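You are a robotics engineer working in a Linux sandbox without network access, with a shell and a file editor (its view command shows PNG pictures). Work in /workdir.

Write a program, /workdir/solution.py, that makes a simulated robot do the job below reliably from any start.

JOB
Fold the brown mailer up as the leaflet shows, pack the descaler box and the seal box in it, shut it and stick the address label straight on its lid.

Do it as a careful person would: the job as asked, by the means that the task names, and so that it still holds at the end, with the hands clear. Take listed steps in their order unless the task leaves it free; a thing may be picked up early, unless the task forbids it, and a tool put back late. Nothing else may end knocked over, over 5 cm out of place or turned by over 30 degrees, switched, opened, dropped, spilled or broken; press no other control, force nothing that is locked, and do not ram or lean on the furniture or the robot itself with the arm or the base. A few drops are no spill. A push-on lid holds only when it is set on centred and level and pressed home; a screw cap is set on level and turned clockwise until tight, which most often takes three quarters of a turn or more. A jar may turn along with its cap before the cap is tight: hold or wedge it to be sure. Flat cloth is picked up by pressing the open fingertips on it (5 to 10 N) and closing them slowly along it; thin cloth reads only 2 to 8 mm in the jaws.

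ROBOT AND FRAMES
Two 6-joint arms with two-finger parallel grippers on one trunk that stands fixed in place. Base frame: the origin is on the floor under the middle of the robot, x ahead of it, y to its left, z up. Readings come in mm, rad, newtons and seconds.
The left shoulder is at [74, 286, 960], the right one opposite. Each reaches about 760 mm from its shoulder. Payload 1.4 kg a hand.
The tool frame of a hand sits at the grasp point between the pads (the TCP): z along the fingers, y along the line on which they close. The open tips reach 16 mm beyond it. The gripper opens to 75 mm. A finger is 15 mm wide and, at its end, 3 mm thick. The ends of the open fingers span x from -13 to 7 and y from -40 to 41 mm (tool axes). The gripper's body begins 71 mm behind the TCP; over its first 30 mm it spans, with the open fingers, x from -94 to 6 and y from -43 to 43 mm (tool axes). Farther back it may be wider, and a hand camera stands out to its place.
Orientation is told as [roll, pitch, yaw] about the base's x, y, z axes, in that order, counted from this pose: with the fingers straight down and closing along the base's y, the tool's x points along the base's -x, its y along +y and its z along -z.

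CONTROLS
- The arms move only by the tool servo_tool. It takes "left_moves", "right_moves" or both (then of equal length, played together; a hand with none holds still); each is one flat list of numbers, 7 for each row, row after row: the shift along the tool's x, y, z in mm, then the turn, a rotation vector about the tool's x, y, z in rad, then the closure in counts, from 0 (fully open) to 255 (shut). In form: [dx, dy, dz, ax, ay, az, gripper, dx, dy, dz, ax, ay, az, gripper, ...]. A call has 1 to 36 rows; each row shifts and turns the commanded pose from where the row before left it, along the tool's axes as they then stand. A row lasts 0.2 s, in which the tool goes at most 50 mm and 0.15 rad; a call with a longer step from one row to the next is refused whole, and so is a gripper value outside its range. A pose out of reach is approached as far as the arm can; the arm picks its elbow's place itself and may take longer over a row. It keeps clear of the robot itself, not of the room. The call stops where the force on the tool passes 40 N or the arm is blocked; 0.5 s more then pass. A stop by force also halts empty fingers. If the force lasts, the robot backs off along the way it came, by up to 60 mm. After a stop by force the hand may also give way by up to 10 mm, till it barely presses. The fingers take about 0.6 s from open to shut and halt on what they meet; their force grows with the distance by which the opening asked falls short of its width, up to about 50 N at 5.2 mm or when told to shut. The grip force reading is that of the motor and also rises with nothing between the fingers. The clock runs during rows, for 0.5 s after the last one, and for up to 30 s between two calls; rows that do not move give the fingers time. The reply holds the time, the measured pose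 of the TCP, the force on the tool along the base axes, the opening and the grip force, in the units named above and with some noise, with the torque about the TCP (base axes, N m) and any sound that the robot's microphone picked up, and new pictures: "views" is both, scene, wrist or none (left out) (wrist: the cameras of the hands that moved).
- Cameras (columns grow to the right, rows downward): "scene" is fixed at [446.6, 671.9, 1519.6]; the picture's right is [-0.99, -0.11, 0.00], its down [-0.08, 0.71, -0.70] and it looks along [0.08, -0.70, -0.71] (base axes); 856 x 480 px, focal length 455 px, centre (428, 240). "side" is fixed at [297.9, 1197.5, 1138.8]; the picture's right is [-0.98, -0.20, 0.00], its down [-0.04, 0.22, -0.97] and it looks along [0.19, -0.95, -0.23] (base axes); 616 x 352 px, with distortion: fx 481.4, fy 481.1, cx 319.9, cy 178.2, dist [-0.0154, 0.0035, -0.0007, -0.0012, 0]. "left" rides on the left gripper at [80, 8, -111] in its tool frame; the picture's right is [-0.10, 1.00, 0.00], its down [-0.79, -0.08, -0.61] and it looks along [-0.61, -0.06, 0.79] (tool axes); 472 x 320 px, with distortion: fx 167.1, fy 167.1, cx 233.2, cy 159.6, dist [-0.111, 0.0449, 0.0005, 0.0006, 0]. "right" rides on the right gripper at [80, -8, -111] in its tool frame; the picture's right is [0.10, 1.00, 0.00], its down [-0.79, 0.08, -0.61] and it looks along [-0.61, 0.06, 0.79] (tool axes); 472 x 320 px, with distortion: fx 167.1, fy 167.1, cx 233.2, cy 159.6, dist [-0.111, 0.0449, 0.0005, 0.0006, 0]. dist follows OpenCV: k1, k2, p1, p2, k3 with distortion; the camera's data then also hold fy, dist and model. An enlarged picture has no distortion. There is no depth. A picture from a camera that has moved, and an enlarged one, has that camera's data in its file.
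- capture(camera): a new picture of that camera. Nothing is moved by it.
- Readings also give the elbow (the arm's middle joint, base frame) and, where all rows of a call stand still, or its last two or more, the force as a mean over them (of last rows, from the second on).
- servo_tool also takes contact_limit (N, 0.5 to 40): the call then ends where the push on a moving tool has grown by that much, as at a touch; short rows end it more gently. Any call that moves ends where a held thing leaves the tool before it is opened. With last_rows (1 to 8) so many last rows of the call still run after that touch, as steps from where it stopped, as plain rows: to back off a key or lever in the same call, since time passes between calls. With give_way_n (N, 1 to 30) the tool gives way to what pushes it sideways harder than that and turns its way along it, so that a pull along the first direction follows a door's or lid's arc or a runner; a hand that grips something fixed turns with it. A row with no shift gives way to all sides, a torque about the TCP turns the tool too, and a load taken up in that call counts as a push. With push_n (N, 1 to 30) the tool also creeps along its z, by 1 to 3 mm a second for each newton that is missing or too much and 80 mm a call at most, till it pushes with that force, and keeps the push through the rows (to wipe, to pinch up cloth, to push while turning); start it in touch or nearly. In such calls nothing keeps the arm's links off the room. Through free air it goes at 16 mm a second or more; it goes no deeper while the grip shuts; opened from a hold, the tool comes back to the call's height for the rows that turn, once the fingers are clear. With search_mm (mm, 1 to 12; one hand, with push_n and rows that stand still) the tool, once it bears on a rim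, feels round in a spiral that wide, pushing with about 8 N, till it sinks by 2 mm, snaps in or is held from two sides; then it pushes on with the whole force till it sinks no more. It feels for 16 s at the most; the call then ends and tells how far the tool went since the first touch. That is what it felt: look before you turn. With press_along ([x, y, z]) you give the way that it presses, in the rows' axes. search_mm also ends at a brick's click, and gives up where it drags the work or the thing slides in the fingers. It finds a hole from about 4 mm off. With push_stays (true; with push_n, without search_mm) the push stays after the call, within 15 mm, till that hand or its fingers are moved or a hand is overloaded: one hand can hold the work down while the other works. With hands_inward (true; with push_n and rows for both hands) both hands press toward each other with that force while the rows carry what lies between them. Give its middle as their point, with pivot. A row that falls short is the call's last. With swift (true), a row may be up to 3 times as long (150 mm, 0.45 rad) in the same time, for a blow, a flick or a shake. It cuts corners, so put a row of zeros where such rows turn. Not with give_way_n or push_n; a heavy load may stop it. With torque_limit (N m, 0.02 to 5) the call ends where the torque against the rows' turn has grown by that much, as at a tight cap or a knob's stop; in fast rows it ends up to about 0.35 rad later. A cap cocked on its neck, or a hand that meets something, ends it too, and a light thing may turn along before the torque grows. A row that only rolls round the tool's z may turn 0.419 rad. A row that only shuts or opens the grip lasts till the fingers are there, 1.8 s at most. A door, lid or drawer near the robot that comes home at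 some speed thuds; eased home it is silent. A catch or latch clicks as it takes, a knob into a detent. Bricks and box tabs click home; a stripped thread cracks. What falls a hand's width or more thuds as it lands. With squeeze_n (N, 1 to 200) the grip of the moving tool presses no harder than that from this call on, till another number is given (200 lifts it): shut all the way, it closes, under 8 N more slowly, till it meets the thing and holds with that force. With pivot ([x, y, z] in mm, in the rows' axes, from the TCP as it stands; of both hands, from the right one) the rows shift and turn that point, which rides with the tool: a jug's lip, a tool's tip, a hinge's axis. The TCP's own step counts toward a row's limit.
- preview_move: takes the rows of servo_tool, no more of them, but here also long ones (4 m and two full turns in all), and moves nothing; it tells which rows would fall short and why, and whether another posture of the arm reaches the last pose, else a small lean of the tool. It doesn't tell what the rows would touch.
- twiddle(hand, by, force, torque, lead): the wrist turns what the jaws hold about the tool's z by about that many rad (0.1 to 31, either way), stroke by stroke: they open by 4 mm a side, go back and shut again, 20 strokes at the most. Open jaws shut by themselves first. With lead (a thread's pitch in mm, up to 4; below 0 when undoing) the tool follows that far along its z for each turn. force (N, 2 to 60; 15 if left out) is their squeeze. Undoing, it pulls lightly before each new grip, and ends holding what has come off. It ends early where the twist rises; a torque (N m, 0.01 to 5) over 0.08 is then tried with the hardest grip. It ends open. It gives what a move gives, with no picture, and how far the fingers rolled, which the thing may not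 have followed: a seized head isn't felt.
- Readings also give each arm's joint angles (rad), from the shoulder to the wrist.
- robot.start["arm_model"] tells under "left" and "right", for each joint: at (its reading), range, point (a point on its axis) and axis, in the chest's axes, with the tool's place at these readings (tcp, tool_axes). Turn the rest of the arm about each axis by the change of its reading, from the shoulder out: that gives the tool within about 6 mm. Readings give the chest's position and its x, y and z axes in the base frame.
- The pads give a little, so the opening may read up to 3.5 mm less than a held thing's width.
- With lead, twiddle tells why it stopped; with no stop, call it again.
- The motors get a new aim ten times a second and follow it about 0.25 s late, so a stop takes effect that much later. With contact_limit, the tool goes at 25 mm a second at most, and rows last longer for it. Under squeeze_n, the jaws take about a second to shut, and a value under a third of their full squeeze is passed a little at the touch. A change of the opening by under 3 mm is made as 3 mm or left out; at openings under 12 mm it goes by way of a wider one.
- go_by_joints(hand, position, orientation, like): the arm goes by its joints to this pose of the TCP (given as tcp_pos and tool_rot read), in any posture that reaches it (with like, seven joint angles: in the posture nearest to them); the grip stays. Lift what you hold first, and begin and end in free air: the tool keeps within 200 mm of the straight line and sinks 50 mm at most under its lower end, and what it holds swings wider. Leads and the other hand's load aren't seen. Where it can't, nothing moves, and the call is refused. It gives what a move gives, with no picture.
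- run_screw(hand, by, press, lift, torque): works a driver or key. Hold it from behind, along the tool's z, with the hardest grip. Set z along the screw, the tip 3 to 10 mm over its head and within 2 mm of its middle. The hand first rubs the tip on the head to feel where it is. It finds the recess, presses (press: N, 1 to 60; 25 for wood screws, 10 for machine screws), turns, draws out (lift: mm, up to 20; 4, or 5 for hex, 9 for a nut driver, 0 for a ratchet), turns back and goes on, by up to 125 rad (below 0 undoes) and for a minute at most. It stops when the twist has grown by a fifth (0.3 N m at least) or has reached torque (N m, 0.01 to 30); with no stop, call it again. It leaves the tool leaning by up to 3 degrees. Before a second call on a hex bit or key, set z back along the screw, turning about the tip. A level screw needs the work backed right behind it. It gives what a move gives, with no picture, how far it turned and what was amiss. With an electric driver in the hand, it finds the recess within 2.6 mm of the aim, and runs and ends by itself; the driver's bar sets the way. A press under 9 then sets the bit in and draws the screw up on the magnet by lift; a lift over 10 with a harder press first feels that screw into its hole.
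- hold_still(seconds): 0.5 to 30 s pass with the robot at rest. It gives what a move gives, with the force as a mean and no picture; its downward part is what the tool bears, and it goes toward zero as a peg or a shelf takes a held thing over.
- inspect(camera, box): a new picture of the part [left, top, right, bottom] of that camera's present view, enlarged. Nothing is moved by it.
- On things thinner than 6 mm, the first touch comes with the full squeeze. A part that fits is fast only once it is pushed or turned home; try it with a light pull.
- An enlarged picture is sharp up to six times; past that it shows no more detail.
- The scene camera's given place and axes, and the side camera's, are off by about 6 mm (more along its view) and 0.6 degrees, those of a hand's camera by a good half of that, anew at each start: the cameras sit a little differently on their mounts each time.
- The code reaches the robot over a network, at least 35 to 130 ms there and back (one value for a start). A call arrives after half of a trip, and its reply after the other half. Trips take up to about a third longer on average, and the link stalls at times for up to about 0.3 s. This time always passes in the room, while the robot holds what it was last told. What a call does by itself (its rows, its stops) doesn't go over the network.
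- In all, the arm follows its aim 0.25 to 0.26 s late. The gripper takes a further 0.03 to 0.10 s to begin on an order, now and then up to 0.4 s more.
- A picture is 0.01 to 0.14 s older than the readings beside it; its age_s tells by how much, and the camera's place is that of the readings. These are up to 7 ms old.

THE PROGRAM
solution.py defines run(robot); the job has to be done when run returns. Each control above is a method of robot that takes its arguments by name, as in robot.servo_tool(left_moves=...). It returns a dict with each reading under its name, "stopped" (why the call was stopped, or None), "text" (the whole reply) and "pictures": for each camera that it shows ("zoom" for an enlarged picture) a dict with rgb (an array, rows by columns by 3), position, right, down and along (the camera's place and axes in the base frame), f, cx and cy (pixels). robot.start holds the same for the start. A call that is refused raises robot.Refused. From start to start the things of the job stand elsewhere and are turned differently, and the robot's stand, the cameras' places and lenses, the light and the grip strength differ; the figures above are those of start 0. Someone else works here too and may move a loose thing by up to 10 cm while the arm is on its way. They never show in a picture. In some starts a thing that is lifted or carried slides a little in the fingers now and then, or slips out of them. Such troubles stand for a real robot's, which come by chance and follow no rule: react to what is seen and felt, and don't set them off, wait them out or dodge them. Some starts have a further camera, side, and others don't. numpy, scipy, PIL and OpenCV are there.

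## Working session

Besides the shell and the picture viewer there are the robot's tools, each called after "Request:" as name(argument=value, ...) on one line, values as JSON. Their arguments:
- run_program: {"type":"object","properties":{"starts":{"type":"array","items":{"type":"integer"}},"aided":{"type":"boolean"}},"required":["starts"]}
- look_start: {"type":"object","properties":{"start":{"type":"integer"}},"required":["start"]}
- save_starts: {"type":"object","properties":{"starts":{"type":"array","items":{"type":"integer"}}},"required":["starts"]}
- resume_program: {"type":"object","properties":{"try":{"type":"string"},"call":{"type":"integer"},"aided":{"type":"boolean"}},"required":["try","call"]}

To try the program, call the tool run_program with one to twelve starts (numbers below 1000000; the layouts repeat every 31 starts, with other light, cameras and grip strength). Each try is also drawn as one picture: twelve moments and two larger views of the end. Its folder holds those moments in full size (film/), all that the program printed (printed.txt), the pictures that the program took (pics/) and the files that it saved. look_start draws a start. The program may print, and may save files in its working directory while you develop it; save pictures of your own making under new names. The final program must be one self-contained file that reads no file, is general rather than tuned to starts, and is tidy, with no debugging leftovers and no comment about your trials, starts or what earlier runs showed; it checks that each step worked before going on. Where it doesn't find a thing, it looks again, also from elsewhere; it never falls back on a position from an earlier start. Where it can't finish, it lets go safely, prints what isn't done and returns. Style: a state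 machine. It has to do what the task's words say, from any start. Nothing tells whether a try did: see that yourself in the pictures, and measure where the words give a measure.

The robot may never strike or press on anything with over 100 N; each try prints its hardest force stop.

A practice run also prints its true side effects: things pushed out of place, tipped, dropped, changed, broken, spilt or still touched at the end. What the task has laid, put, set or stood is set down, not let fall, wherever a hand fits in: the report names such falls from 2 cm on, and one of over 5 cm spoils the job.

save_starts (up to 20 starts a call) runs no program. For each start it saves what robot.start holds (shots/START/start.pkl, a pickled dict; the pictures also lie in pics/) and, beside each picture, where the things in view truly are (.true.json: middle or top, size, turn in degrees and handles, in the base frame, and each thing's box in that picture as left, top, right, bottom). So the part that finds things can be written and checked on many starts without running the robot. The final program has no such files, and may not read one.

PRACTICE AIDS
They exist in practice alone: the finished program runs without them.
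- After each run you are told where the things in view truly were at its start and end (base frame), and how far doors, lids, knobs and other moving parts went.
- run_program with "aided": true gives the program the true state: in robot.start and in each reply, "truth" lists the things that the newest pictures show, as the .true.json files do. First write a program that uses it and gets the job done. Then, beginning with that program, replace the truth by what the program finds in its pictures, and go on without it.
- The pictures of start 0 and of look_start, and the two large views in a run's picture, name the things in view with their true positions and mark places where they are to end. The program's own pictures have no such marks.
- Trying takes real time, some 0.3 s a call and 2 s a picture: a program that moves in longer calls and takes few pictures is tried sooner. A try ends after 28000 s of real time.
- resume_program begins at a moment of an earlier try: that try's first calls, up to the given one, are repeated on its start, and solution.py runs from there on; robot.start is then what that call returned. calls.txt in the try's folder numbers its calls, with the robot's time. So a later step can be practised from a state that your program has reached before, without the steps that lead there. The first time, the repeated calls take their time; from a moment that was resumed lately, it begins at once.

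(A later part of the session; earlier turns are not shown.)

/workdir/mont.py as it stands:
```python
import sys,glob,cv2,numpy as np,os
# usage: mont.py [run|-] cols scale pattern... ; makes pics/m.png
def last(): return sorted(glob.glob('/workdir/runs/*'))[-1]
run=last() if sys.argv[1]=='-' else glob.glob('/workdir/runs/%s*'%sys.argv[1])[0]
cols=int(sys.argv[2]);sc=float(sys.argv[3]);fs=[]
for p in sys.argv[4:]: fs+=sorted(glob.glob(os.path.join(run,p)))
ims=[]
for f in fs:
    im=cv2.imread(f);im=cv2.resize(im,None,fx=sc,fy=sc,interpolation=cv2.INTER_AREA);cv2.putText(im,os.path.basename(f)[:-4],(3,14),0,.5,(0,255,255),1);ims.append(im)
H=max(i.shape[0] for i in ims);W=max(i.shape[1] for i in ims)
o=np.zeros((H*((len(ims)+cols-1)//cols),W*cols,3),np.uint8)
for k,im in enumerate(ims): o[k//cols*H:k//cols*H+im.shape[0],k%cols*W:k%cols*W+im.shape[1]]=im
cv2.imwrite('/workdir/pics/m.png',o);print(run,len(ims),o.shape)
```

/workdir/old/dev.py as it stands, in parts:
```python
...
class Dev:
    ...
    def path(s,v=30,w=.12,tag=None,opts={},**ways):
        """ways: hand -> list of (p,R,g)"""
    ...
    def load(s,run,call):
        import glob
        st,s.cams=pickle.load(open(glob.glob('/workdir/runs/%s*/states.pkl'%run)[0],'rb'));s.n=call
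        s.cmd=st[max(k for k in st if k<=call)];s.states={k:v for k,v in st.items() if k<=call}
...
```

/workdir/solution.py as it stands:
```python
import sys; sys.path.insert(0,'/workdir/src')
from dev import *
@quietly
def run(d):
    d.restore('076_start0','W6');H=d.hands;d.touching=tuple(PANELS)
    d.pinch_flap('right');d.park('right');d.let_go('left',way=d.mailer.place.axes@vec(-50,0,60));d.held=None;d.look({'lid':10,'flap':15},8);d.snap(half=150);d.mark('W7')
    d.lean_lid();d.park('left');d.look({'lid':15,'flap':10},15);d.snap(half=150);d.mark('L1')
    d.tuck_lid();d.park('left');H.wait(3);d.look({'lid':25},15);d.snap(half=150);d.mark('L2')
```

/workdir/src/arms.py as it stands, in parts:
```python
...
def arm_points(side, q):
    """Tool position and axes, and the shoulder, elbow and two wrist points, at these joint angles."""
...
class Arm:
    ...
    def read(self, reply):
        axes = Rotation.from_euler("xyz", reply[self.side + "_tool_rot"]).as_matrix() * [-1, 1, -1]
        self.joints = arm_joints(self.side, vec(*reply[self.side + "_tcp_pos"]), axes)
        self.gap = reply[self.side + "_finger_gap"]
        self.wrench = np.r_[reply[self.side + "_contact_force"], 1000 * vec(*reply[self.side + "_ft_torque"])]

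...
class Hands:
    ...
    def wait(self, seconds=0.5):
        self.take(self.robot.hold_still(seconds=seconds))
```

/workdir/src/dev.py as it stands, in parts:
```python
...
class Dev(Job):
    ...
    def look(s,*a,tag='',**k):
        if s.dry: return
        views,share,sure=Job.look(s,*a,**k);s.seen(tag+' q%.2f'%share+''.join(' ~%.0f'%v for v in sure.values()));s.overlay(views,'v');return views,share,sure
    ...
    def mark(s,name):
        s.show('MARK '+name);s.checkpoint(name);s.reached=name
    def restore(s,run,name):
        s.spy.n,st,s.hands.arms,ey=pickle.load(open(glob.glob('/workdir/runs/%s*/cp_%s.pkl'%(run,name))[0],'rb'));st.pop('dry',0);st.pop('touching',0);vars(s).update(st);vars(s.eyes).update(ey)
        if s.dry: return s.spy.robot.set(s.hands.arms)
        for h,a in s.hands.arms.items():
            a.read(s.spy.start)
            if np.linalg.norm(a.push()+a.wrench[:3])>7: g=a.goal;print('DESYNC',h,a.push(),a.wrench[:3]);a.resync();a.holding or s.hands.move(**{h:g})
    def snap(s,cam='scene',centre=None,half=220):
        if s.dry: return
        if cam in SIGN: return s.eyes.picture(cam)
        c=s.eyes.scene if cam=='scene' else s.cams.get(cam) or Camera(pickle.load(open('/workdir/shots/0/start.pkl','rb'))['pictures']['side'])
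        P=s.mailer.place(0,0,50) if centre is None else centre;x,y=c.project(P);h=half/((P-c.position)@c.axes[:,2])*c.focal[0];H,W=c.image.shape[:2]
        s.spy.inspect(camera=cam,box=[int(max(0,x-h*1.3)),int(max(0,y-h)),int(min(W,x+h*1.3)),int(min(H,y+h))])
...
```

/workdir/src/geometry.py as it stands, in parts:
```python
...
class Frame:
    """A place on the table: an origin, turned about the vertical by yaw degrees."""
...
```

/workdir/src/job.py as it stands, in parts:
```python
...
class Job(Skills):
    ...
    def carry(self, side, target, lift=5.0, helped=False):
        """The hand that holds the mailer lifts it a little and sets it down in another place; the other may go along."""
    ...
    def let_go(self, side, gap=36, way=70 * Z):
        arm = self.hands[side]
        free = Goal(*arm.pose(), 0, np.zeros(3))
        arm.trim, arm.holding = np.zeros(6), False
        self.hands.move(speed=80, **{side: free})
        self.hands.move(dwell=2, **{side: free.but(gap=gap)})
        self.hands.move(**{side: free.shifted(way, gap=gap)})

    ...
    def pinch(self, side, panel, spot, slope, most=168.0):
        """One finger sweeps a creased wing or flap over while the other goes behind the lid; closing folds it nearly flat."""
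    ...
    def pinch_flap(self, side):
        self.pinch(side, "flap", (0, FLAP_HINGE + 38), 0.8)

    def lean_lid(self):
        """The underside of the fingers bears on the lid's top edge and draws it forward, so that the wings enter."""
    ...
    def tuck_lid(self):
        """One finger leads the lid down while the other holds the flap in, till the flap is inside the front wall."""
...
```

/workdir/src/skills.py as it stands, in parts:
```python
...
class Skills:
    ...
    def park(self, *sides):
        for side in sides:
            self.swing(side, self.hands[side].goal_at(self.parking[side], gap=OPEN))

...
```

```bash
cd /workdir; cat mock.py; cat lg.py; cat fit.py
```

```text
"""dry run: python3 mock.py START ; ideal arms, drawn pictures; reports clearances"""
import sys,glob,json,pickle,runpy,os; sys.path.insert(0,'/workdir/src')
import dev
from dev import *
class Mock:
    dry=True
    class Refused(Exception): pass
    def __init__(s,n):
        s.start=pickle.load(open(f'/workdir/shots/{n}/start.pkl','rb'));s.r=dict(s.start);s.k=0
        s.c={h:[*arm_points(h,Arm(h,s.r).joints)[:2],0] for h in SIGN};s.job=None
    def set(s,arms):
        s.c={h:[*arm_points(h,a.aim)[:2],255*(1-a.goal.gap/75)] for h,a in arms.items()}
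    def out(s):
        for h,c in s.c.items():
            p,R=c[:2]
            if s.job and h in s.loaded: p,R,_=arm_points(h,s.loaded[h])
            s.r[h+'_tcp_pos']=list(p);s.r[h+'_tool_rot']=list(Rotation.from_matrix(R*[-1,1,-1]).as_euler('xyz'));s.r[h+'_finger_gap']=75*(1-c[2]/255)
        return dict(s.r,stopped=None,text='')
    loaded={}
    def __getattr__(s,n): return lambda **k:s.out()
def play(self,steps,options):
    """ideal motion, with checks"""
    w={};job=JOB[0];job.spy.n+=1;self.heard='click, click'
    for goals in (dict(zip(steps,row)) for row in zip(*steps.values())):
        for h,g in goals.items():
            a=self[h];a.goal=g;a.trim=np.zeros(6);a.aim=a.aim_for(g);a.joints=a.joints_for(g);a.gap=max(g.gap,2.3)
            for q in(a.aim,a.joints):
                if joint_room(q)<.1: w[h+' reach']=min(w.get(h+' reach',(9,)),(round(joint_room(q),2),str(np.degrees(q).round())))
            if min(a.aim[4],np.pi-a.aim[4])<.2: w[h+' singular']=1
        def low(k,v,lim):
            if v<lim: w[k]=min(w.get(k,99),round(v))
        sp={h:arm_spheres(h,self[h].aim,self[h].gap) for h in SIGN};low('arms(aim)',gap_between(*sp.values()),5)
        for h in steps: low(h+' trunk',gap_to_trunk(sp[h]),0)
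        sp={h:arm_spheres(h,self[h].joints,self[h].gap) for h in SIGN};low('arms',gap_between(*sp.values()),20)
        for h in steps:
            g=goals[h];P=hand_points(g.gap)@g.axes.T+g.position;low(h+' table',min(P[:,2].min(),(sp[h][:29,2]-sp[h][:29,3]).min())-TABLE,-.5)
            low(h+' board',(np.hypot(np.maximum(sp[h][:,1]-20,0),np.maximum(sp[h][:,2]-830,0))-sp[h][:,3]).min() if getattr(job,'mind_board',True) else 9,0)
            if job.mailer:
                for name,(T,sh) in job.mailer.poses().items():
                    if name in getattr(job,'touching',()) or not any(abs(job.mailer.angles[k])>5 for k in chain(name)): continue
                    L=(sp[h][:,:3]-sh)@T;poly=np.float32(PANELS[name][3]);near=abs(L[:,2]-1.5)<sp[h][:,3]+1
                    for l,r in zip(L[near],sp[h][near,3]):
                        if r>11: low(h+' '+name,np.hypot(max(0,-cv2.pointPolygonTest(poly,(l[0],l[1]),True)),l[2]-1.5)-r-1.5,0)
    if w:
        f=[x for x in traceback.extract_stack() if x.filename.endswith(('job.py','solution.py','skills.py'))][-1];key=(f.name,f.lineno,tuple(w))
        if key not in SAID or os.environ.get('ALL'): print('MOCK',f.name,f.lineno,w,file=sys.stderr)
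        SAID.add(key)
SAID=set()
def chain(n): return [] if n is None else [n]+chain(PANELS[n][0])
def hand_points(gap):
    P=[(x,s*(gap/2+y),z) for s in(-1,1) for x,z,t in((7,16,3),(-7,16,3),(-22,-3,8),(-44,-23,15),(-64,-36,20),(-101,-47,25),(7,-50,25),(7,-70,27),(-94,-70,27)) for y in(0,t)]
    return np.array(P+[(x,y,z) for x in(-94,6) for y in(-43,43) for z in(-71,-101)]+[(x,y,z) for x in(70,105) for y in(-22,22) for z in(-100,-136)],float)
JOB=[]
if __name__=='__main__':
    Hands.play=play;Hands.settle=lambda *a,**k:None;Arm.correct=lambda *a,**k:None;Hands.wait=lambda *a,**k:None
    init=Dev.__init__
    def init2(s,r): init(s,r);JOB.append(s)
    Dev.__init__=init2;n=int(sys.argv[1]) if len(sys.argv)>1 else 0
    def fb(s): s.park('left','right');x,y,a=json.load(open('/workdir/truepose.json'))[n];s.mailer=Mailer(Frame(x,y,np.degrees(a)))
    Dev.find_blank=fb
    def cal(s):
        for h in SIGN:
            G=s.calibration_goals(h,11)
            for g in G: s.swing(h,g)
            s.park(h)
        s.misses=0
    Dev.calibrate=cal;Dev.crush=lambda *a,**k:None
    os.makedirs('/tmp/mock',exist_ok=True);os.chdir('/tmp/mock')
    if not os.environ.get('V'): sys.stdout=open('out.txt','w')
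    try: runpy.run_path('/workdir/solution.py')['run'](Mock(n))
    finally:
        sys.stdout.flush();print('mock done',[l for l in open('out.txt') if 'TROUBLE' in l],file=sys.stderr)
"""python3 lg.py RUN FROM TO [keep-regex] : part of a try's log, short"""
import sys,re,glob
f=glob.glob('/workdir/runs/%s*/log.txt'%sys.argv[1])[0];a,b=int(sys.argv[2]),int(sys.argv[3]);keep=re.compile(sys.argv[4] if len(sys.argv)>4 else '.')
n=0
for l in open(f):
    m=re.match(r'#(\d+)',l);n=int(m[1]) if m else n
    if a<=n<=b and not l.startswith('checkpoint'):
        print(' '.join(w for w in l.split() if not re.match(r'^[A-Za-z]+[=?]-?\d+$',w) or (keep.match(w) and '?' not in w))[:210])
"""offline clearance model + orientation search"""
import sys; sys.path.insert(0,'/workdir/src')
from dev import *
from scipy.spatial import ConvexHull
import itertools
S0=pickle.load(open('/workdir/shots/0/start.pkl','rb'));ARM={h:Arm(h,S0) for h in SIGN}
PROF=[(16,-7,3),(-3,-22,9),(-23,-44,16),(-36,-64,20),(-47,-101,24),(-71,-101,27)]
FV=[np.array([(x,y,z) for z,xb,t in (a,b) for x in (7,xb) for y in (0,t)],float) for a,b in zip(PROF,PROF[1:])]
def box(x,y,z): return np.array(list(itertools.product(x,y,z)),float)
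def cyl(x,r,z): return np.array([(x+r*np.cos(a),r*np.sin(a),k) for a in np.arange(8)*np.pi/4 for k in z])
BV=[box((-94,6),(-43,43),(-71,-101)),cyl(-43,31,(-101,-200)),box((0,80),(-10,10),(-108,-128)),box((72,107),(-22,22),(-100,-138))]
def eq(v): return np.unique(ConvexHull(v).equations.round(5),axis=0)
FE=[eq(v) for v in FV];BE=[eq(v) for v in BV]
def hand_sd(g,P,part=None):
    L=(P-g.position)@g.axes;F=L.copy();F[:,1]=abs(F[:,1])-g.gap/2
    d=[(F@e[:,:3].T+e[:,3]).max(1) for e in FE]+[(L@e[:,:3].T+e[:,3]).max(1) for e in BE]
    return np.min(d if part is None else [d[i] for i in part],0)
def hand_verts(g):
    F=np.vstack(FV)+[0,g.gap/2,0];return np.vstack([F,F*[1,-1,1]]+BV)@g.axes.T+g.position
def dense(step=5.):
    o={};grid=np.mgrid[-240:240:step,-130:310:step].reshape(2,-1).T
    for n,(*_,c) in PANELS.items():
        e=EDGES[n][0];o[n]=np.vstack([e[:len(e)//2]+1.5*Z]+[vec(*p,1.5) for p in grid if cv2.pointPolygonTest(np.float32(c),p,False)>0])
    return o
DENSE=dense()
def cloud(m): return {n:DENSE[n]@T.T+s for n,(T,s) in m.poses().items()}
def jroom(h,g,a=None):
    a=a or ARM[h];q=a.joints_for(g);reach=511-np.sqrt(UPPER_ARM**2+FOREARM**2+2*UPPER_ARM*FOREARM*np.cos(q[2]-ELBOW_BEND))
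    if reach<1: reach-=np.linalg.norm(a.goal_at(q).position-g.position)
    return min(reach*.7,np.degrees(min(joint_room(q),joint_room(a.aim_for(g)))))
def clear(h,g,cl,touch=(),other=None,board=True,arm=None):
    """clearances by name; for touched panels only the parts beyond the tips count"""
    a=arm or ARM[h];q=a.joints_for(g);o={'joint':jroom(h,g,a)};sp=arm_spheres(h,q,g.gap);V_=hand_verts(g)
    far=np.linalg.norm(V_-g.position,axis=1)>np.hypot(g.gap/2+10,30)
    o['table']=min(V_[far,2].min(),(sp[:22,2]-sp[:22,3]).min())-TABLE;o['trunk']=gap_to_trunk(sp)+15
    if board: o['board']=(np.hypot(np.maximum(sp[:,1]-22,0),np.maximum(sp[:,2]-830,0))-sp[:,3]).min()
    for n,P in cl.items():
        if P[:,2].max()<TABLE+5: continue
        near=P[np.linalg.norm(P-g.position,axis=1)<260]
        if n in touch: near=near[np.linalg.norm(near-g.point,axis=1)>20]
        d=hand_sd(g,near).min()-1.5 if len(near) else 99
        o[n]=min(d*3+6 if n in touch else d,(np.linalg.norm(P[::6,None]-sp[None,:22,:3],axis=2)-sp[:22,3]).min())
    if other is not None: o['arms']=gap_between(sp,arm_spheres(OTHER[h],ARM[OTHER[h]].joints_for(other),other.gap))+8
    return o
def worst(o,n=3): return ' '.join('%s=%.0f'%kv for kv in sorted(o.items(),key=lambda kv:kv[1])[:n])
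def ori(lu,lv,az): return leaning(lu,lv,vec(*polar(az),0))
def search(h,make,m,touch=(),other=None,lus=range(-60,61,15),lvs=range(-60,61,15),azs=range(0,360,30),top=6,board=True,states=None):
    """make(axes,state)->goal ; states: list of mailers"""
    states=states or [m];cls=[cloud(s) for s in states];res=[]
    for lu,lv,az in itertools.product(lus,lvs,azs):
        gs=[make(s.place.axes@ori(lu,lv,az),s) for s in states]
        if min(jroom(h,g) for g in gs)<3: continue
        o={}
        for g,cl in zip(gs,cls):
            for k,v in clear(h,g,cl,touch,other,board).items(): o[k]=min(o.get(k,999),v)
            if min(o.values())<-8: break
        res.append((min(o.values())+.05*sum(min(v,30) for v in sorted(o.values())[:4]),(lu,lv,az),o))
    for s,k,o in sorted(res,key=lambda r:-r[0])[:top]: print('  ',k,worst(o,4))
def but(m,**a): return Mailer(m.place,{**m.angles,**{k.replace('_',' '):v for k,v in a.items()}})
def push(m,panel,spot,axes,gap=0,finger=None,off=0):
    T,s=m.poses()[panel];return touching(T@vec(*spot,-off)+s,axes,T[:,2],gap,2,finger)
def tune(score,x0,steps,n=1500,seed=0):
    """random search; score(x)->(value,info)"""
    r=np.random.default_rng(seed);x=np.array(x0,float);b=score(x)
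    for i in range(n):
        y=x+r.normal(size=len(x))*steps*(r.random(len(x))<.4)*(1-.8*i/n);s=score(y)
        if s[0]>b[0]: x,b=y,s
    return x,b
def soft(o,k=3.): v=np.array(list(o.values()),float);return -k*np.log(np.exp(-np.minimum(v,60)/k).sum())
```

```bash
cd /workdir && python3 - <<'E'
import re
s=open('src/job.py').read()
s=s.replace('''self.pinch(side, "flap", (0, FLAP_HINGE + 38), 0.8)''','''self.pinch(side, "flap", (SIGN[side] * 22, FLAP_HINGE + 38), 0.6)''')
s=re.sub(r'WING_STROKE = \(.*?\n.*?\n','',s,count=1)
open('src/job.py','w').write(s)
E
cat > solution.py <<'E'
import sys; sys.path.insert(0,'/workdir/src')
from dev import *
@quietly
def run(d):
    d.restore('076_start0','W6');H=d.hands;d.touching=tuple(PANELS)
    d.carry('left',Frame(385,160,-90));d.look({'lid':8,'flap':10},8)
    d.pinch_flap('right');d.park('right');d.let_go('left',way=d.mailer.place.axes@vec(-50,0,60));d.held=None;d.look({'lid':10,'flap':15},8);d.snap(half=150);d.mark('W7')
    d.lean_lid();d.park('left');d.look({'lid':15,'flap':10},15);d.snap(half=150);d.mark('L1')
    d.tuck_lid();d.park('left');H.wait(3);d.look({'lid':25},15);d.snap(half=150);d.mark('L2')
E
sed -n 1,22p src/job.py; ALL=1 python3 mock.py 0
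```

```text
from skills import *

# ---------------------------------------------------------------- the job

TURNING_SPOT = vec(395, 280, TABLE)
WALL_SPOT = Frame(410, 235, 10)
HOLD_DOWN = 18.0
EAR_KNOTS = (-36, 40, 100, 150)
EAR_STROKES = {  # where a right ear is touched; at each knot, the fingers' lean along u and v and where their flat side faces
    "back": ((141, 96), ((-54, 20, 276), (-47, 25, 268), (-46, 42, 233), (-54, 55, 214))),
    "front": ((136, -98), ((-46, 3, 249), (-46, 12, 249), (-46, 45, 249), (-62, 30, 249))),
}
ROLL = (  # the inner and the outer fingertip, and the force, each outward and upward
    ((180, 88), (207, 72), (0, 0)), ((150, 105), (187, 77), (-1, 0)), ((105, 120), (150, 73), (-1.5, 0)),
    ((63, 108), (116, 55), (-2, -1.5)), ((45, 85), (99, 40), (-2, -3)), ((42, 64), (99, 38), (-1, -2.5)),
    ((48, 40), (99, 30), (-1, -2)), ((54, 20), (99, 20), (-1, -2)), ((56, 8), (99, 9), (-1, -2)))


class Job(Skills):
    def find_blank(self):
        self.park("left", "right")
        place, score = find_blank(self.eyes.scene_view().camera)mock done []
```

Request:
resume_program(try="076_start0", call=575, aided=true)

```text
start 0: the program ran to its end; ended at 931 s after 61 calls; force stops 0; side effects: sp box front is still touched; sp box lid is still touched; sp box flap is still touched; picture: runs/077_start0/film.png
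truly, at the start (base frame, mm): brown mailer middle [424.0, 115.0, 741.0], turned -84.0 degrees; descaler box middle [561.0, -416.0, 762.0], turned -17.0 degrees; brown mailer inside top [428.0, 115.0, 743.0], turned -84.0 degrees; seal box middle [586.0, -335.0, 761.0], turned -17.0 degrees; address label middle [616.0, -241.0, 827.0], turned -17.0 degrees; brown mailer right front ear middle [345.0, -16.0, 741.0], turned to -0.0 degrees (shut 90.0, open 0.0); brown mailer front wall middle [332.0, 106.0, 741.0], turned to 0.0 degrees (shut 90.0, open 0.0); brown mailer right outer wall middle [437.0, -15.0, 741.0], turned to 0.0 degrees (shut 90.0, open 0.0); brown mailer right wall top middle [440.0, -49.0, 741.0], turned to 0.0 degrees (shut 90.0, open 0.0); brown mailer left front ear middle [321.0, 228.0, 741.0], turned to -0.0 degrees (shut 90.0, open 0.0); brown mailer right inner wall middle [443.0, -84.0, 741.0], turned to 0.0 degrees (shut 90.0, open 0.0); brown mailer left outer wall middle [412.0, 244.0, 741.0], turned to 0.0 degrees (shut 90.0, open 0.0); brown mailer right back ear middle [527.0, 2.0, 741.0], turned to 0.0 degrees (shut 90.0, open 0.0); brown mailer back wall middle [517.0, 124.0, 741.0], turned to -0.0 degrees (shut 90.0, open 0.0); brown mailer left wall top middle [408.0, 279.0, 741.0], turned to 0.0 degrees (shut 90.0, open 0.0); brown mailer left inner wall middle [405.0, 313.0, 741.0], turned to 0.0 degrees (shut 90.0, open 0.0)
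truly, at the end (base frame, mm): brown mailer middle [373.0, 151.0, 756.0], turned -90.0 degrees; descaler box middle [561.0, -416.0, 762.0], turned -17.0 degrees; seal box middle [586.0, -335.0, 761.0], turned -17.0 degrees; address label middle [616.0, -241.0, 827.0], turned -17.0 degrees; brown mailer tuck flap middle [327.0, 151.0, 876.0], turned to 48.6 degrees (shut 90.0, open 0.0); brown mailer lid middle [401.0, 151.0, 841.0], turned to 63.0 degrees (shut 90.0, open 0.0); brown mailer front wall middle [321.0, 151.0, 801.0], turned to 90.3 degrees (shut 90.0, open 0.0); brown mailer left lid wing middle [385.0, 237.0, 824.0], turned to 91.8 degrees (shut 90.0, open 0.0); brown mailer right lid wing middle [385.0, 64.0, 824.0], turned to 91.0 degrees (shut 90.0, open 0.0); brown mailer left wall top middle [388.0, 246.0, 818.0], turned to 80.8 degrees (shut 90.0, open 0.0); brown mailer right wall top middle [388.0, 56.0, 818.0], turned to 79.7 degrees (shut 90.0, open 0.0); brown mailer left inner wall middle [381.0, 242.0, 788.0], turned to 98.4 degrees (shut 90.0, open 0.0); brown mailer right inner wall middle [381.0, 59.0, 788.0], turned to 99.5 degrees (shut 90.0, open 0.0); brown mailer back wall middle [440.0, 151.0, 772.0], turned to 90.8 degrees (shut 90.0, open 0.0); brown mailer left outer wall middle [381.0, 249.0, 787.0], turned to 89.6 degrees (shut 90.0, open 0.0)
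truly, parts that move: brown mailer right front ear turns from 90 (shut) to 0 (open) degrees: -0 at the start, -0 to 89.6 on the way, 89.6 at the end; brown mailer front wall turns from 90 (shut) to 0 (open) degrees: 0 at the start, 0 to 90.8 on the way, 90.3 at the end; brown mailer right outer wall turns from 90 (shut) to 0 (open) degrees: 0 at the start, 0 to 89.7 on the way, 89.7 at the end; brown mailer right wall top turns from 90 (shut) to 0 (open) degrees: 0 at the start, 0 to 79.7 on the way, 79.7 at the end; brown mailer left front ear turns from 90 (shut) to 0 (open) degrees: -0 at the start, -0 to -0 on the way, -0 at the end; brown mailer right inner wall turns from 90 (shut) to 0 (open) degrees: 0 at the start, 0 to 99.5 on the way, 99.5 at the end; brown mailer left outer wall turns from 90 (shut) to 0 (open) degrees: 0 at the start, 0 to 89.6 on the way, 89.6 at the end; brown mailer right back ear turns from 90 (shut) to 0 (open) degrees: 0 at the start, 0 to 0 on the way, 0 at the end
TROUBLE a move was cut short: row 2 (row 2: the arm would meet the robot's body; short by 8.0 mm and 0.035 rad) ['9, in run', '489, in tuck_lid', '245, in move']
reached L1
```

```bash
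cd /workdir && python3 lg.py 077 575 700 'lw|rw|LID|TF|lid|flap'; ls runs/077_start0/pics; python3 mont.py 077 3 0.6 'pics/*zoom.png'
```

```text
#579 set down |l e-5,-3,-2 F0,1,-18 o42 g2.3 | 381,163,742 y-92 lw=92 LID=-9 rw=91
seen q0.88 ~0 ~1 [381.7 159.5] -91.9 lid=-7 flap=53 lw=91 rw=91
#587 sweep 68 |r e9,-1,-32 F2,-0,0 o5 |l e-5,-4,-2 F0,1,-18 o42 g2.3 | 381,162,742 y-92 lw=92 LID=5 rw=91 TF=55
#588 sweep 90 |r e7,2,-22 F2,-1,1 o9 |l e-5,-4,-2 F0,1,-18 o42 g2.3 | 381,162,742 y-92 lw=92 LID=7 rw=91 TF=55
#589 sweep 108 |r e4,2,-10 F2,-1,2 o11 |l e-5,-3,-2 F0,1,-18 o42 g2.3 | 381,162,742 y-92 lw=92 LID=7 rw=91 TF=55
#590 sweep 125 |r e-1,-2,-3 F2,-1,1 o7 |l e-5,-3,-2 F0,1,-18 o42 g2.3 | 381,162,742 y-92 lw=92 LID=8 rw=91 TF=55
#591 sweep 140 |r e-3,-0,4 F2,-1,1 o6 |l e-5,-3,-2 F0,1,-18 o42 g2.3 | 381,162,742 y-92 lw=92 LID=6 rw=91 TF=55
#592 sweep 154 |r e-3,0,8 F1,-0,1 o6 |l e-5,-3,-2 F0,1,-18 o42 g2.3 | 381,162,742 y-92 lw=92 LID=4 rw=91 TF=55
#593 pinched 7.2 |r e-7,-1,16 F2,-0,1 o5 |l e-5,-3,-2 F0,1,-18 o42 g2.3 | 381,162,742 y-92 lw=92 rw=91 TF=55
seen q0.78 ~0 ~2 [375.4 156.9] -93.3 lid=8 flap=48 lw=91 rw=91
#602 MARK W7 | 376,160,741 y-93 lw=91 LID=3 rw=91 TF=55
#608 lean 16 |l e-2,0,0 F-0,-0,-2 o17 | 376,160,741 y-93 lw=91 LID=12 rw=91 TF=55
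#609 lean 30 |l e-2,1,1 F-0,0,-2 o14 | 376,160,741 y-93 lw=91 LID=24 rw=91 TF=55
#610 lean 43 |l e-2,5,4 F0,0,-2 o13 | 376,160,742 y-93 lw=91 LID=35 rw=91 TF=55
#611 lean 56 |l e-1,4,6 F-1,0,-0 o11 | 376,160,742 y-93 lw=91 LID=48 rw=91 TF=55
seen q0.80 ~0 ~2 [369.1 155.5] -93.5 lid=24 flap=54 lw=91 rw=91
#615 MARK L1 | 369,157,741 y-92 lw=91
#621 tuck 40 75.0 |l e-0,10,4 F-0,-0,-1 o9 | 396,156,742 y-92 lw=91 LID=41 rw=91 TF=56
#622 extra {'stopped in row 2 (left hand)': 'the held thing left the tool; the commanded pose is now the measured one'}
#623 extra {'stopped in row 1 (left hand)': 'the held thing left the tool; the commanded pose is now the measured one'}
#626 tuck 50 62 |l e4,18,18 F0,-1,-6 o28 | 373,152,741 y-92 lw=91 LID=30 rw=91 TF=53
#627 tuck 52 50 |l e5,27,27 F0,-0,-11 o53 g52.2 | 368,151,742 y-92 lw=91 LID=21 rw=91 TF=71
#628 tuck 53 40 |l e3,21,24 F-0,1,-14 o68 g51.7 | 368,151,743 y-92 t1 lw=91 LID=26 rw=91 TF=73
#629 tuck 60 40 |l e4,24,25 F0,-1,-15 o88 g51.9 | 369,151,751 y-92 t9 lw=91 LID=42 rw=91 TF=71
#630 tuck 67 40 |l e4,17,24 F0,-1,-18 o97 g52.4 | 369,151,750 y-91 t8 lw=91 LID=49 rw=91 TF=70
#632 lowered |l e1,28,31 F1,-3,-23 o110 | 371,152,742 y-91 lw=91 LID=45 rw=91 TF=49
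#633 pressed 4 |l e0,35,41 F1,-1,-28 o122 | 371,151,747 y-90 t6 lw=91 LID=52 rw=91 TF=48
#634 pressed 8 |l e-0,40,40 F2,-3,-29 o140 | 372,151,753 y-90 t10 lw=91 LID=58 rw=91 TF=48
#635 extra {'left hand out of reach, approached as far as the arm can': "row 2 (row 2: the arm would meet the robot's body; short by 8.0 mm and 0.035 rad)"}
TROUBLE a move was cut short: row 2 (row 2: the arm would meet the robot's body; short by 8.0 mm and 0.035 rad) ['9, in run', '489, in tuck_lid', '245, in move']
#635 trouble |l e0,0,0 F3,-1,-24 o84 |r e-1,1,-1 F-0,-0,1 o1 | 373,151,756 y-90 t14 lw=91 LID=63 rw=91 TF=48
645_zoom.json
645_zoom.png
650_zoom.json
650_zoom.png
651_left.json
651_left.png
670_zoom.json
670_zoom.png
671_left.json
671_left.png
672_zoom.json
672_zoom.png
685_zoom.json
685_zoom.png
686_zoom.json
686_zoom.png
702_zoom.json
702_zoom.png
707_zoom.json
707_zoom.png
/workdir/runs/077_start0 8 (864, 1542, 3)
```

View /workdir/pics/m.png

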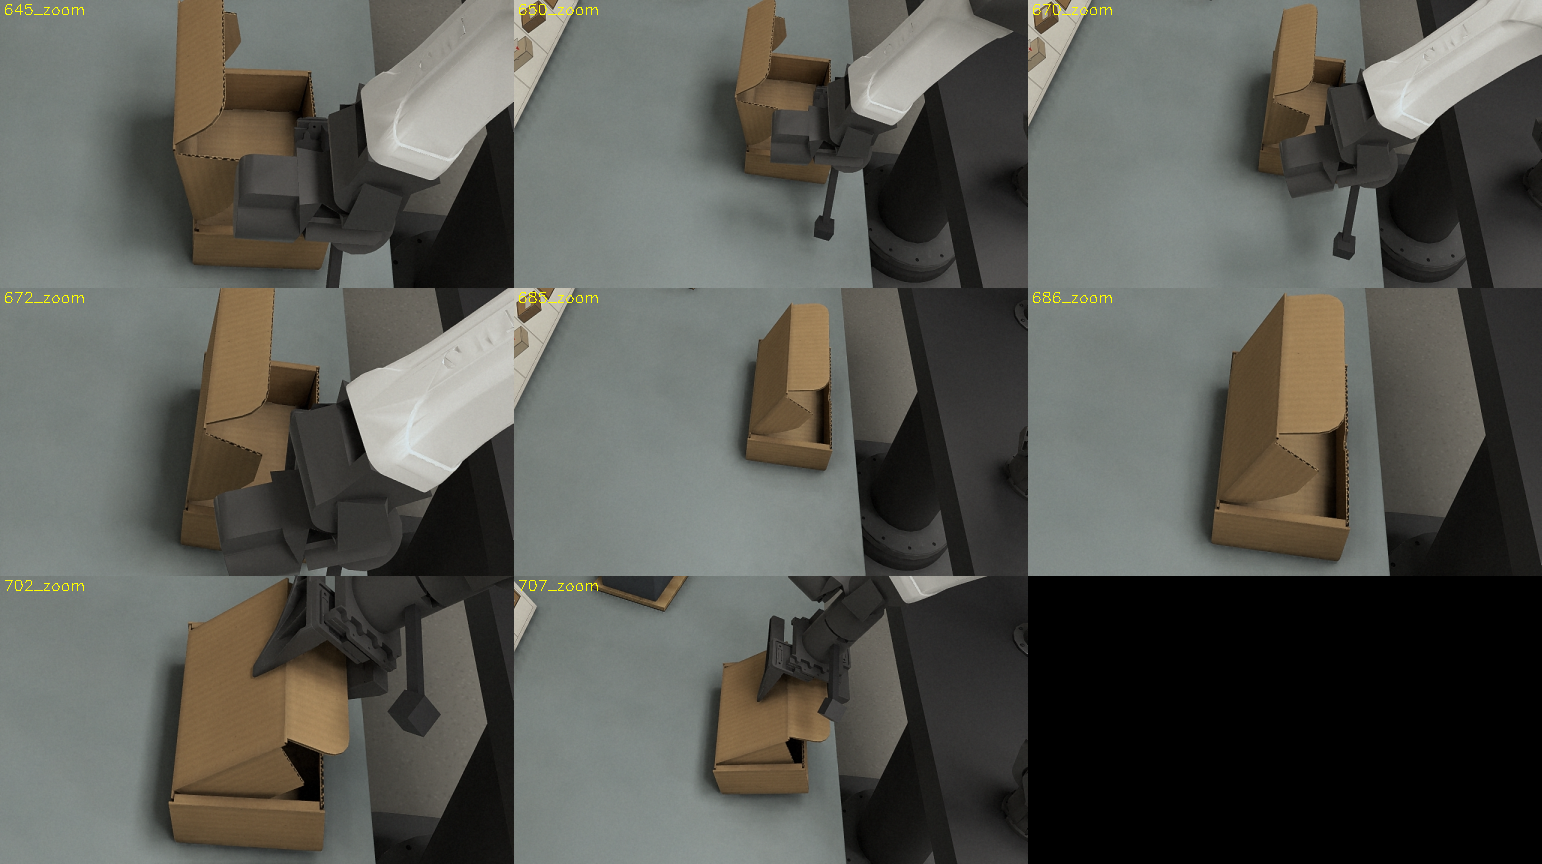

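```bash
cd /workdir && cat > /tmp/s/aj.py <<'E'
import sys,glob,pickle; sys.path.insert(0,'/workdir/src')
from dev import *
run,side,a,b=sys.argv[1],sys.argv[2],int(sys.argv[3]),int(sys.argv[4])
for n,h,aim,q,w in pickle.load(open(glob.glob('/workdir/runs/%s*/wrench.pkl'%run)[0],'rb')):
    if h==side and a<=n<=b: print(n,np.degrees(aim).round(),np.degrees(aim-q).round(1),arm_points(h,q)[0].round(),w[:3])
E
python3 /tmp/s/aj.py 077 right 580 596; sed -n '/^#57[5-9]/,/^#59[0-9]/p' runs/077_start0/log.txt | head -20 | cut -c1-200; tail -70 runs/077_start0/calls.txt | head -30 | cut -c1-200
```

```text
581 [-46.  -0.  95.  77.  90.   0.] [-0.6  0.4 -1.4  0.5  0.2 -0.1] [ 240. -483. 1016.] [ 0.6  0.4 -0.4]
582 [ 30.  44.  52.  45. 142. -34.] [-0.3  0.8 -2.3  1.6  0.2 -1. ] [ 475.   73. 1011.] [1.3 0.8 0.3]
583 [ 33.  47.  51.  39. 140. -30.] [-0.2  0.4 -1.7  1.2 -0.1 -0.5] [472. 108. 992.] [-4.  -2.1  0. ]
584 [ 33.  47.  50.  40. 140. -30.] [-0.4  0.1 -1.1  1.  -0.3 -0.3] [475. 108. 997.] [0.1 0.1 0.7]
585 [ 32.  47.  50.  40. 140. -30.] [-0.5  0.1 -1.3  1.4 -0.3 -0.3] [477. 106. 994.] [-1.2 -0.5  0.4]
586 [ 35.  51.  47.  37. 138. -27.] [-0.3 -0.2 -0.3  0.5 -0.1  0. ] [477. 130. 981.] [-3.9 -3.  -1.2]
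587 [ 36.  48.  61.  32. 135. -27.] [-0.2 -0.5  0.4  1.4 -0.1 -0.4] [456. 125. 931.] [2.8 0.9 0. ]
588 [ 37.  45.  66.  26. 137. -26.] [-0.  -1.   0.1  1.3  1.  -0.2] [452. 127. 930.] [ 1.2  0.2 -0.6]
589 [ 37.  44.  68.  23. 138. -25.] [ 0.  -1.1  0.3  0.8  1.5 -0.2] [449. 130. 930.] [1.6 0.1 1.4]
590 [ 37.  44.  71.  20. 139. -25.] [-0.1 -1.   0.4  1.4  0.6 -0.3] [443. 136. 927.] [-2.1 -1.4 -0.2]
591 [ 37.  44.  72.  17. 139. -25.] [-0.1 -0.8  0.3  1.2  0.6 -0.3] [444. 137. 927.] [ 3.8  2.3 -0.3]
592 [ 37.  44.  73.  16. 139. -25.] [-0.1 -0.8  0.2  0.9  0.3 -0.4] [446. 136. 925.] [-2.9 -1.4 -0.5]
593 [ 37.  45.  72.  15. 139. -25.] [-0.4 -0.3  0.   1.1  0.3 -0.6] [448. 139. 928.] [0.7 0.3 0.1]
594 [ 39.  41.  81.  11. 136. -23.] [ 1.1 -1.1  0.8  2.1  1.6  0.3] [442. 131. 913.] [ 3. -2.  0.]
595 [ 29.  29.  86.  27. 143. -35.] [-0.3 -0.7 -0.4  0.8  0.5 -0.4] [430.  41. 962.] [1.2 1.2 0.1]
596 [-46.  -0.  95.  77.  90.   0.] [-0.7  0.3 -1.   0.6  0.2 -0.3] [ 242. -484. 1017.] [ 2.3 -0.9  1.3]
#579 set down |l e-5,-3,-2 F0,1,-18 o42 g2.3 | 381,163,742 y-92 B=89 F=90 LI=98 lw=92 LO=89 LT=80 LID=-9 rfe=89 RI=99 rw=91 RO=89 RT=79
   seen  q0.88 ~0 ~1 [381.7 159.5] -91.9 front=90 back=88 lid=-7 flap=53 lfe=90 lbe=90 lw=91 lo=90 lr=90 li=90 rfe=90 rbe=90 rw=91 ro=90 rr=90 ri=90
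#587 sweep 68 |r e9,-1,-32 F2,-0,0 o5 |l e-5,-4,-2 F0,1,-18 o42 g2.3 | 381,162,742 y-92 B=90 F=90 LI?98 lw=92 LO=89 LT=80 LID=5 rfe=89 RI=99 rw=91 RO=89 RT=79 TF=55
#588 sweep 90 |r e7,2,-22 F2,-1,1 o9 |l e-5,-4,-2 F0,1,-18 o42 g2.3 | 381,162,742 y-92 B=90 F=90 LI?98 lw=92 LO=89 LT=80 LID=7 rfe=89 RI=99 rw=91 RO=89 RT=79 TF=55
#589 sweep 108 |r e4,2,-10 F2,-1,2 o11 |l e-5,-3,-2 F0,1,-18 o42 g2.3 | 381,162,742 y-92 B=91 F=90 LI?98 lw=92 LO=89 LT=80 LID=7 rfe=89 RI=99 rw=91 RO=89 RT=79 TF=55
#590 sweep 125 |r e-1,-2,-3 F2,-1,1 o7 |l e-5,-3,-2 F0,1,-18 o42 g2.3 | 381,162,742 y-92 B=91 F=90 LI?98 lw=92 LO=89 LT=80 LID=8 rfe=89 RI=99 rw=91 RO=89 RT=79 TF=55
567 829.6 s servo_tool
568 831.6 s servo_tool
569 832.4 s servo_tool
570 833.9 s servo_tool
571 835.1 s servo_tool
572 840.6 s servo_tool
573 840.7 s inspect
574 840.9 s capture
575 841.5 s inspect
576 843.1 s servo_tool
577 844.1 s servo_tool
578 845.1 s servo_tool
579 847.2 s servo_tool
580 847.3 s inspect
581 847.5 s capture
582 853.5 s servo_tool
583 854.5 s servo_tool
584 855.5 s servo_tool
585 856.6 s servo_tool
586 857.6 s servo_tool
587 859.3 s servo_tool
588 860.3 s servo_tool
589 861.6 s servo_tool
590 863.0 s servo_tool
591 863.9 s servo_tool
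592 864.9 s servo_tool
593 866.8 s servo_tool
594 868.3 s servo_tool
595 869.7 s servo_tool
596 875.2 s servo_tool
```

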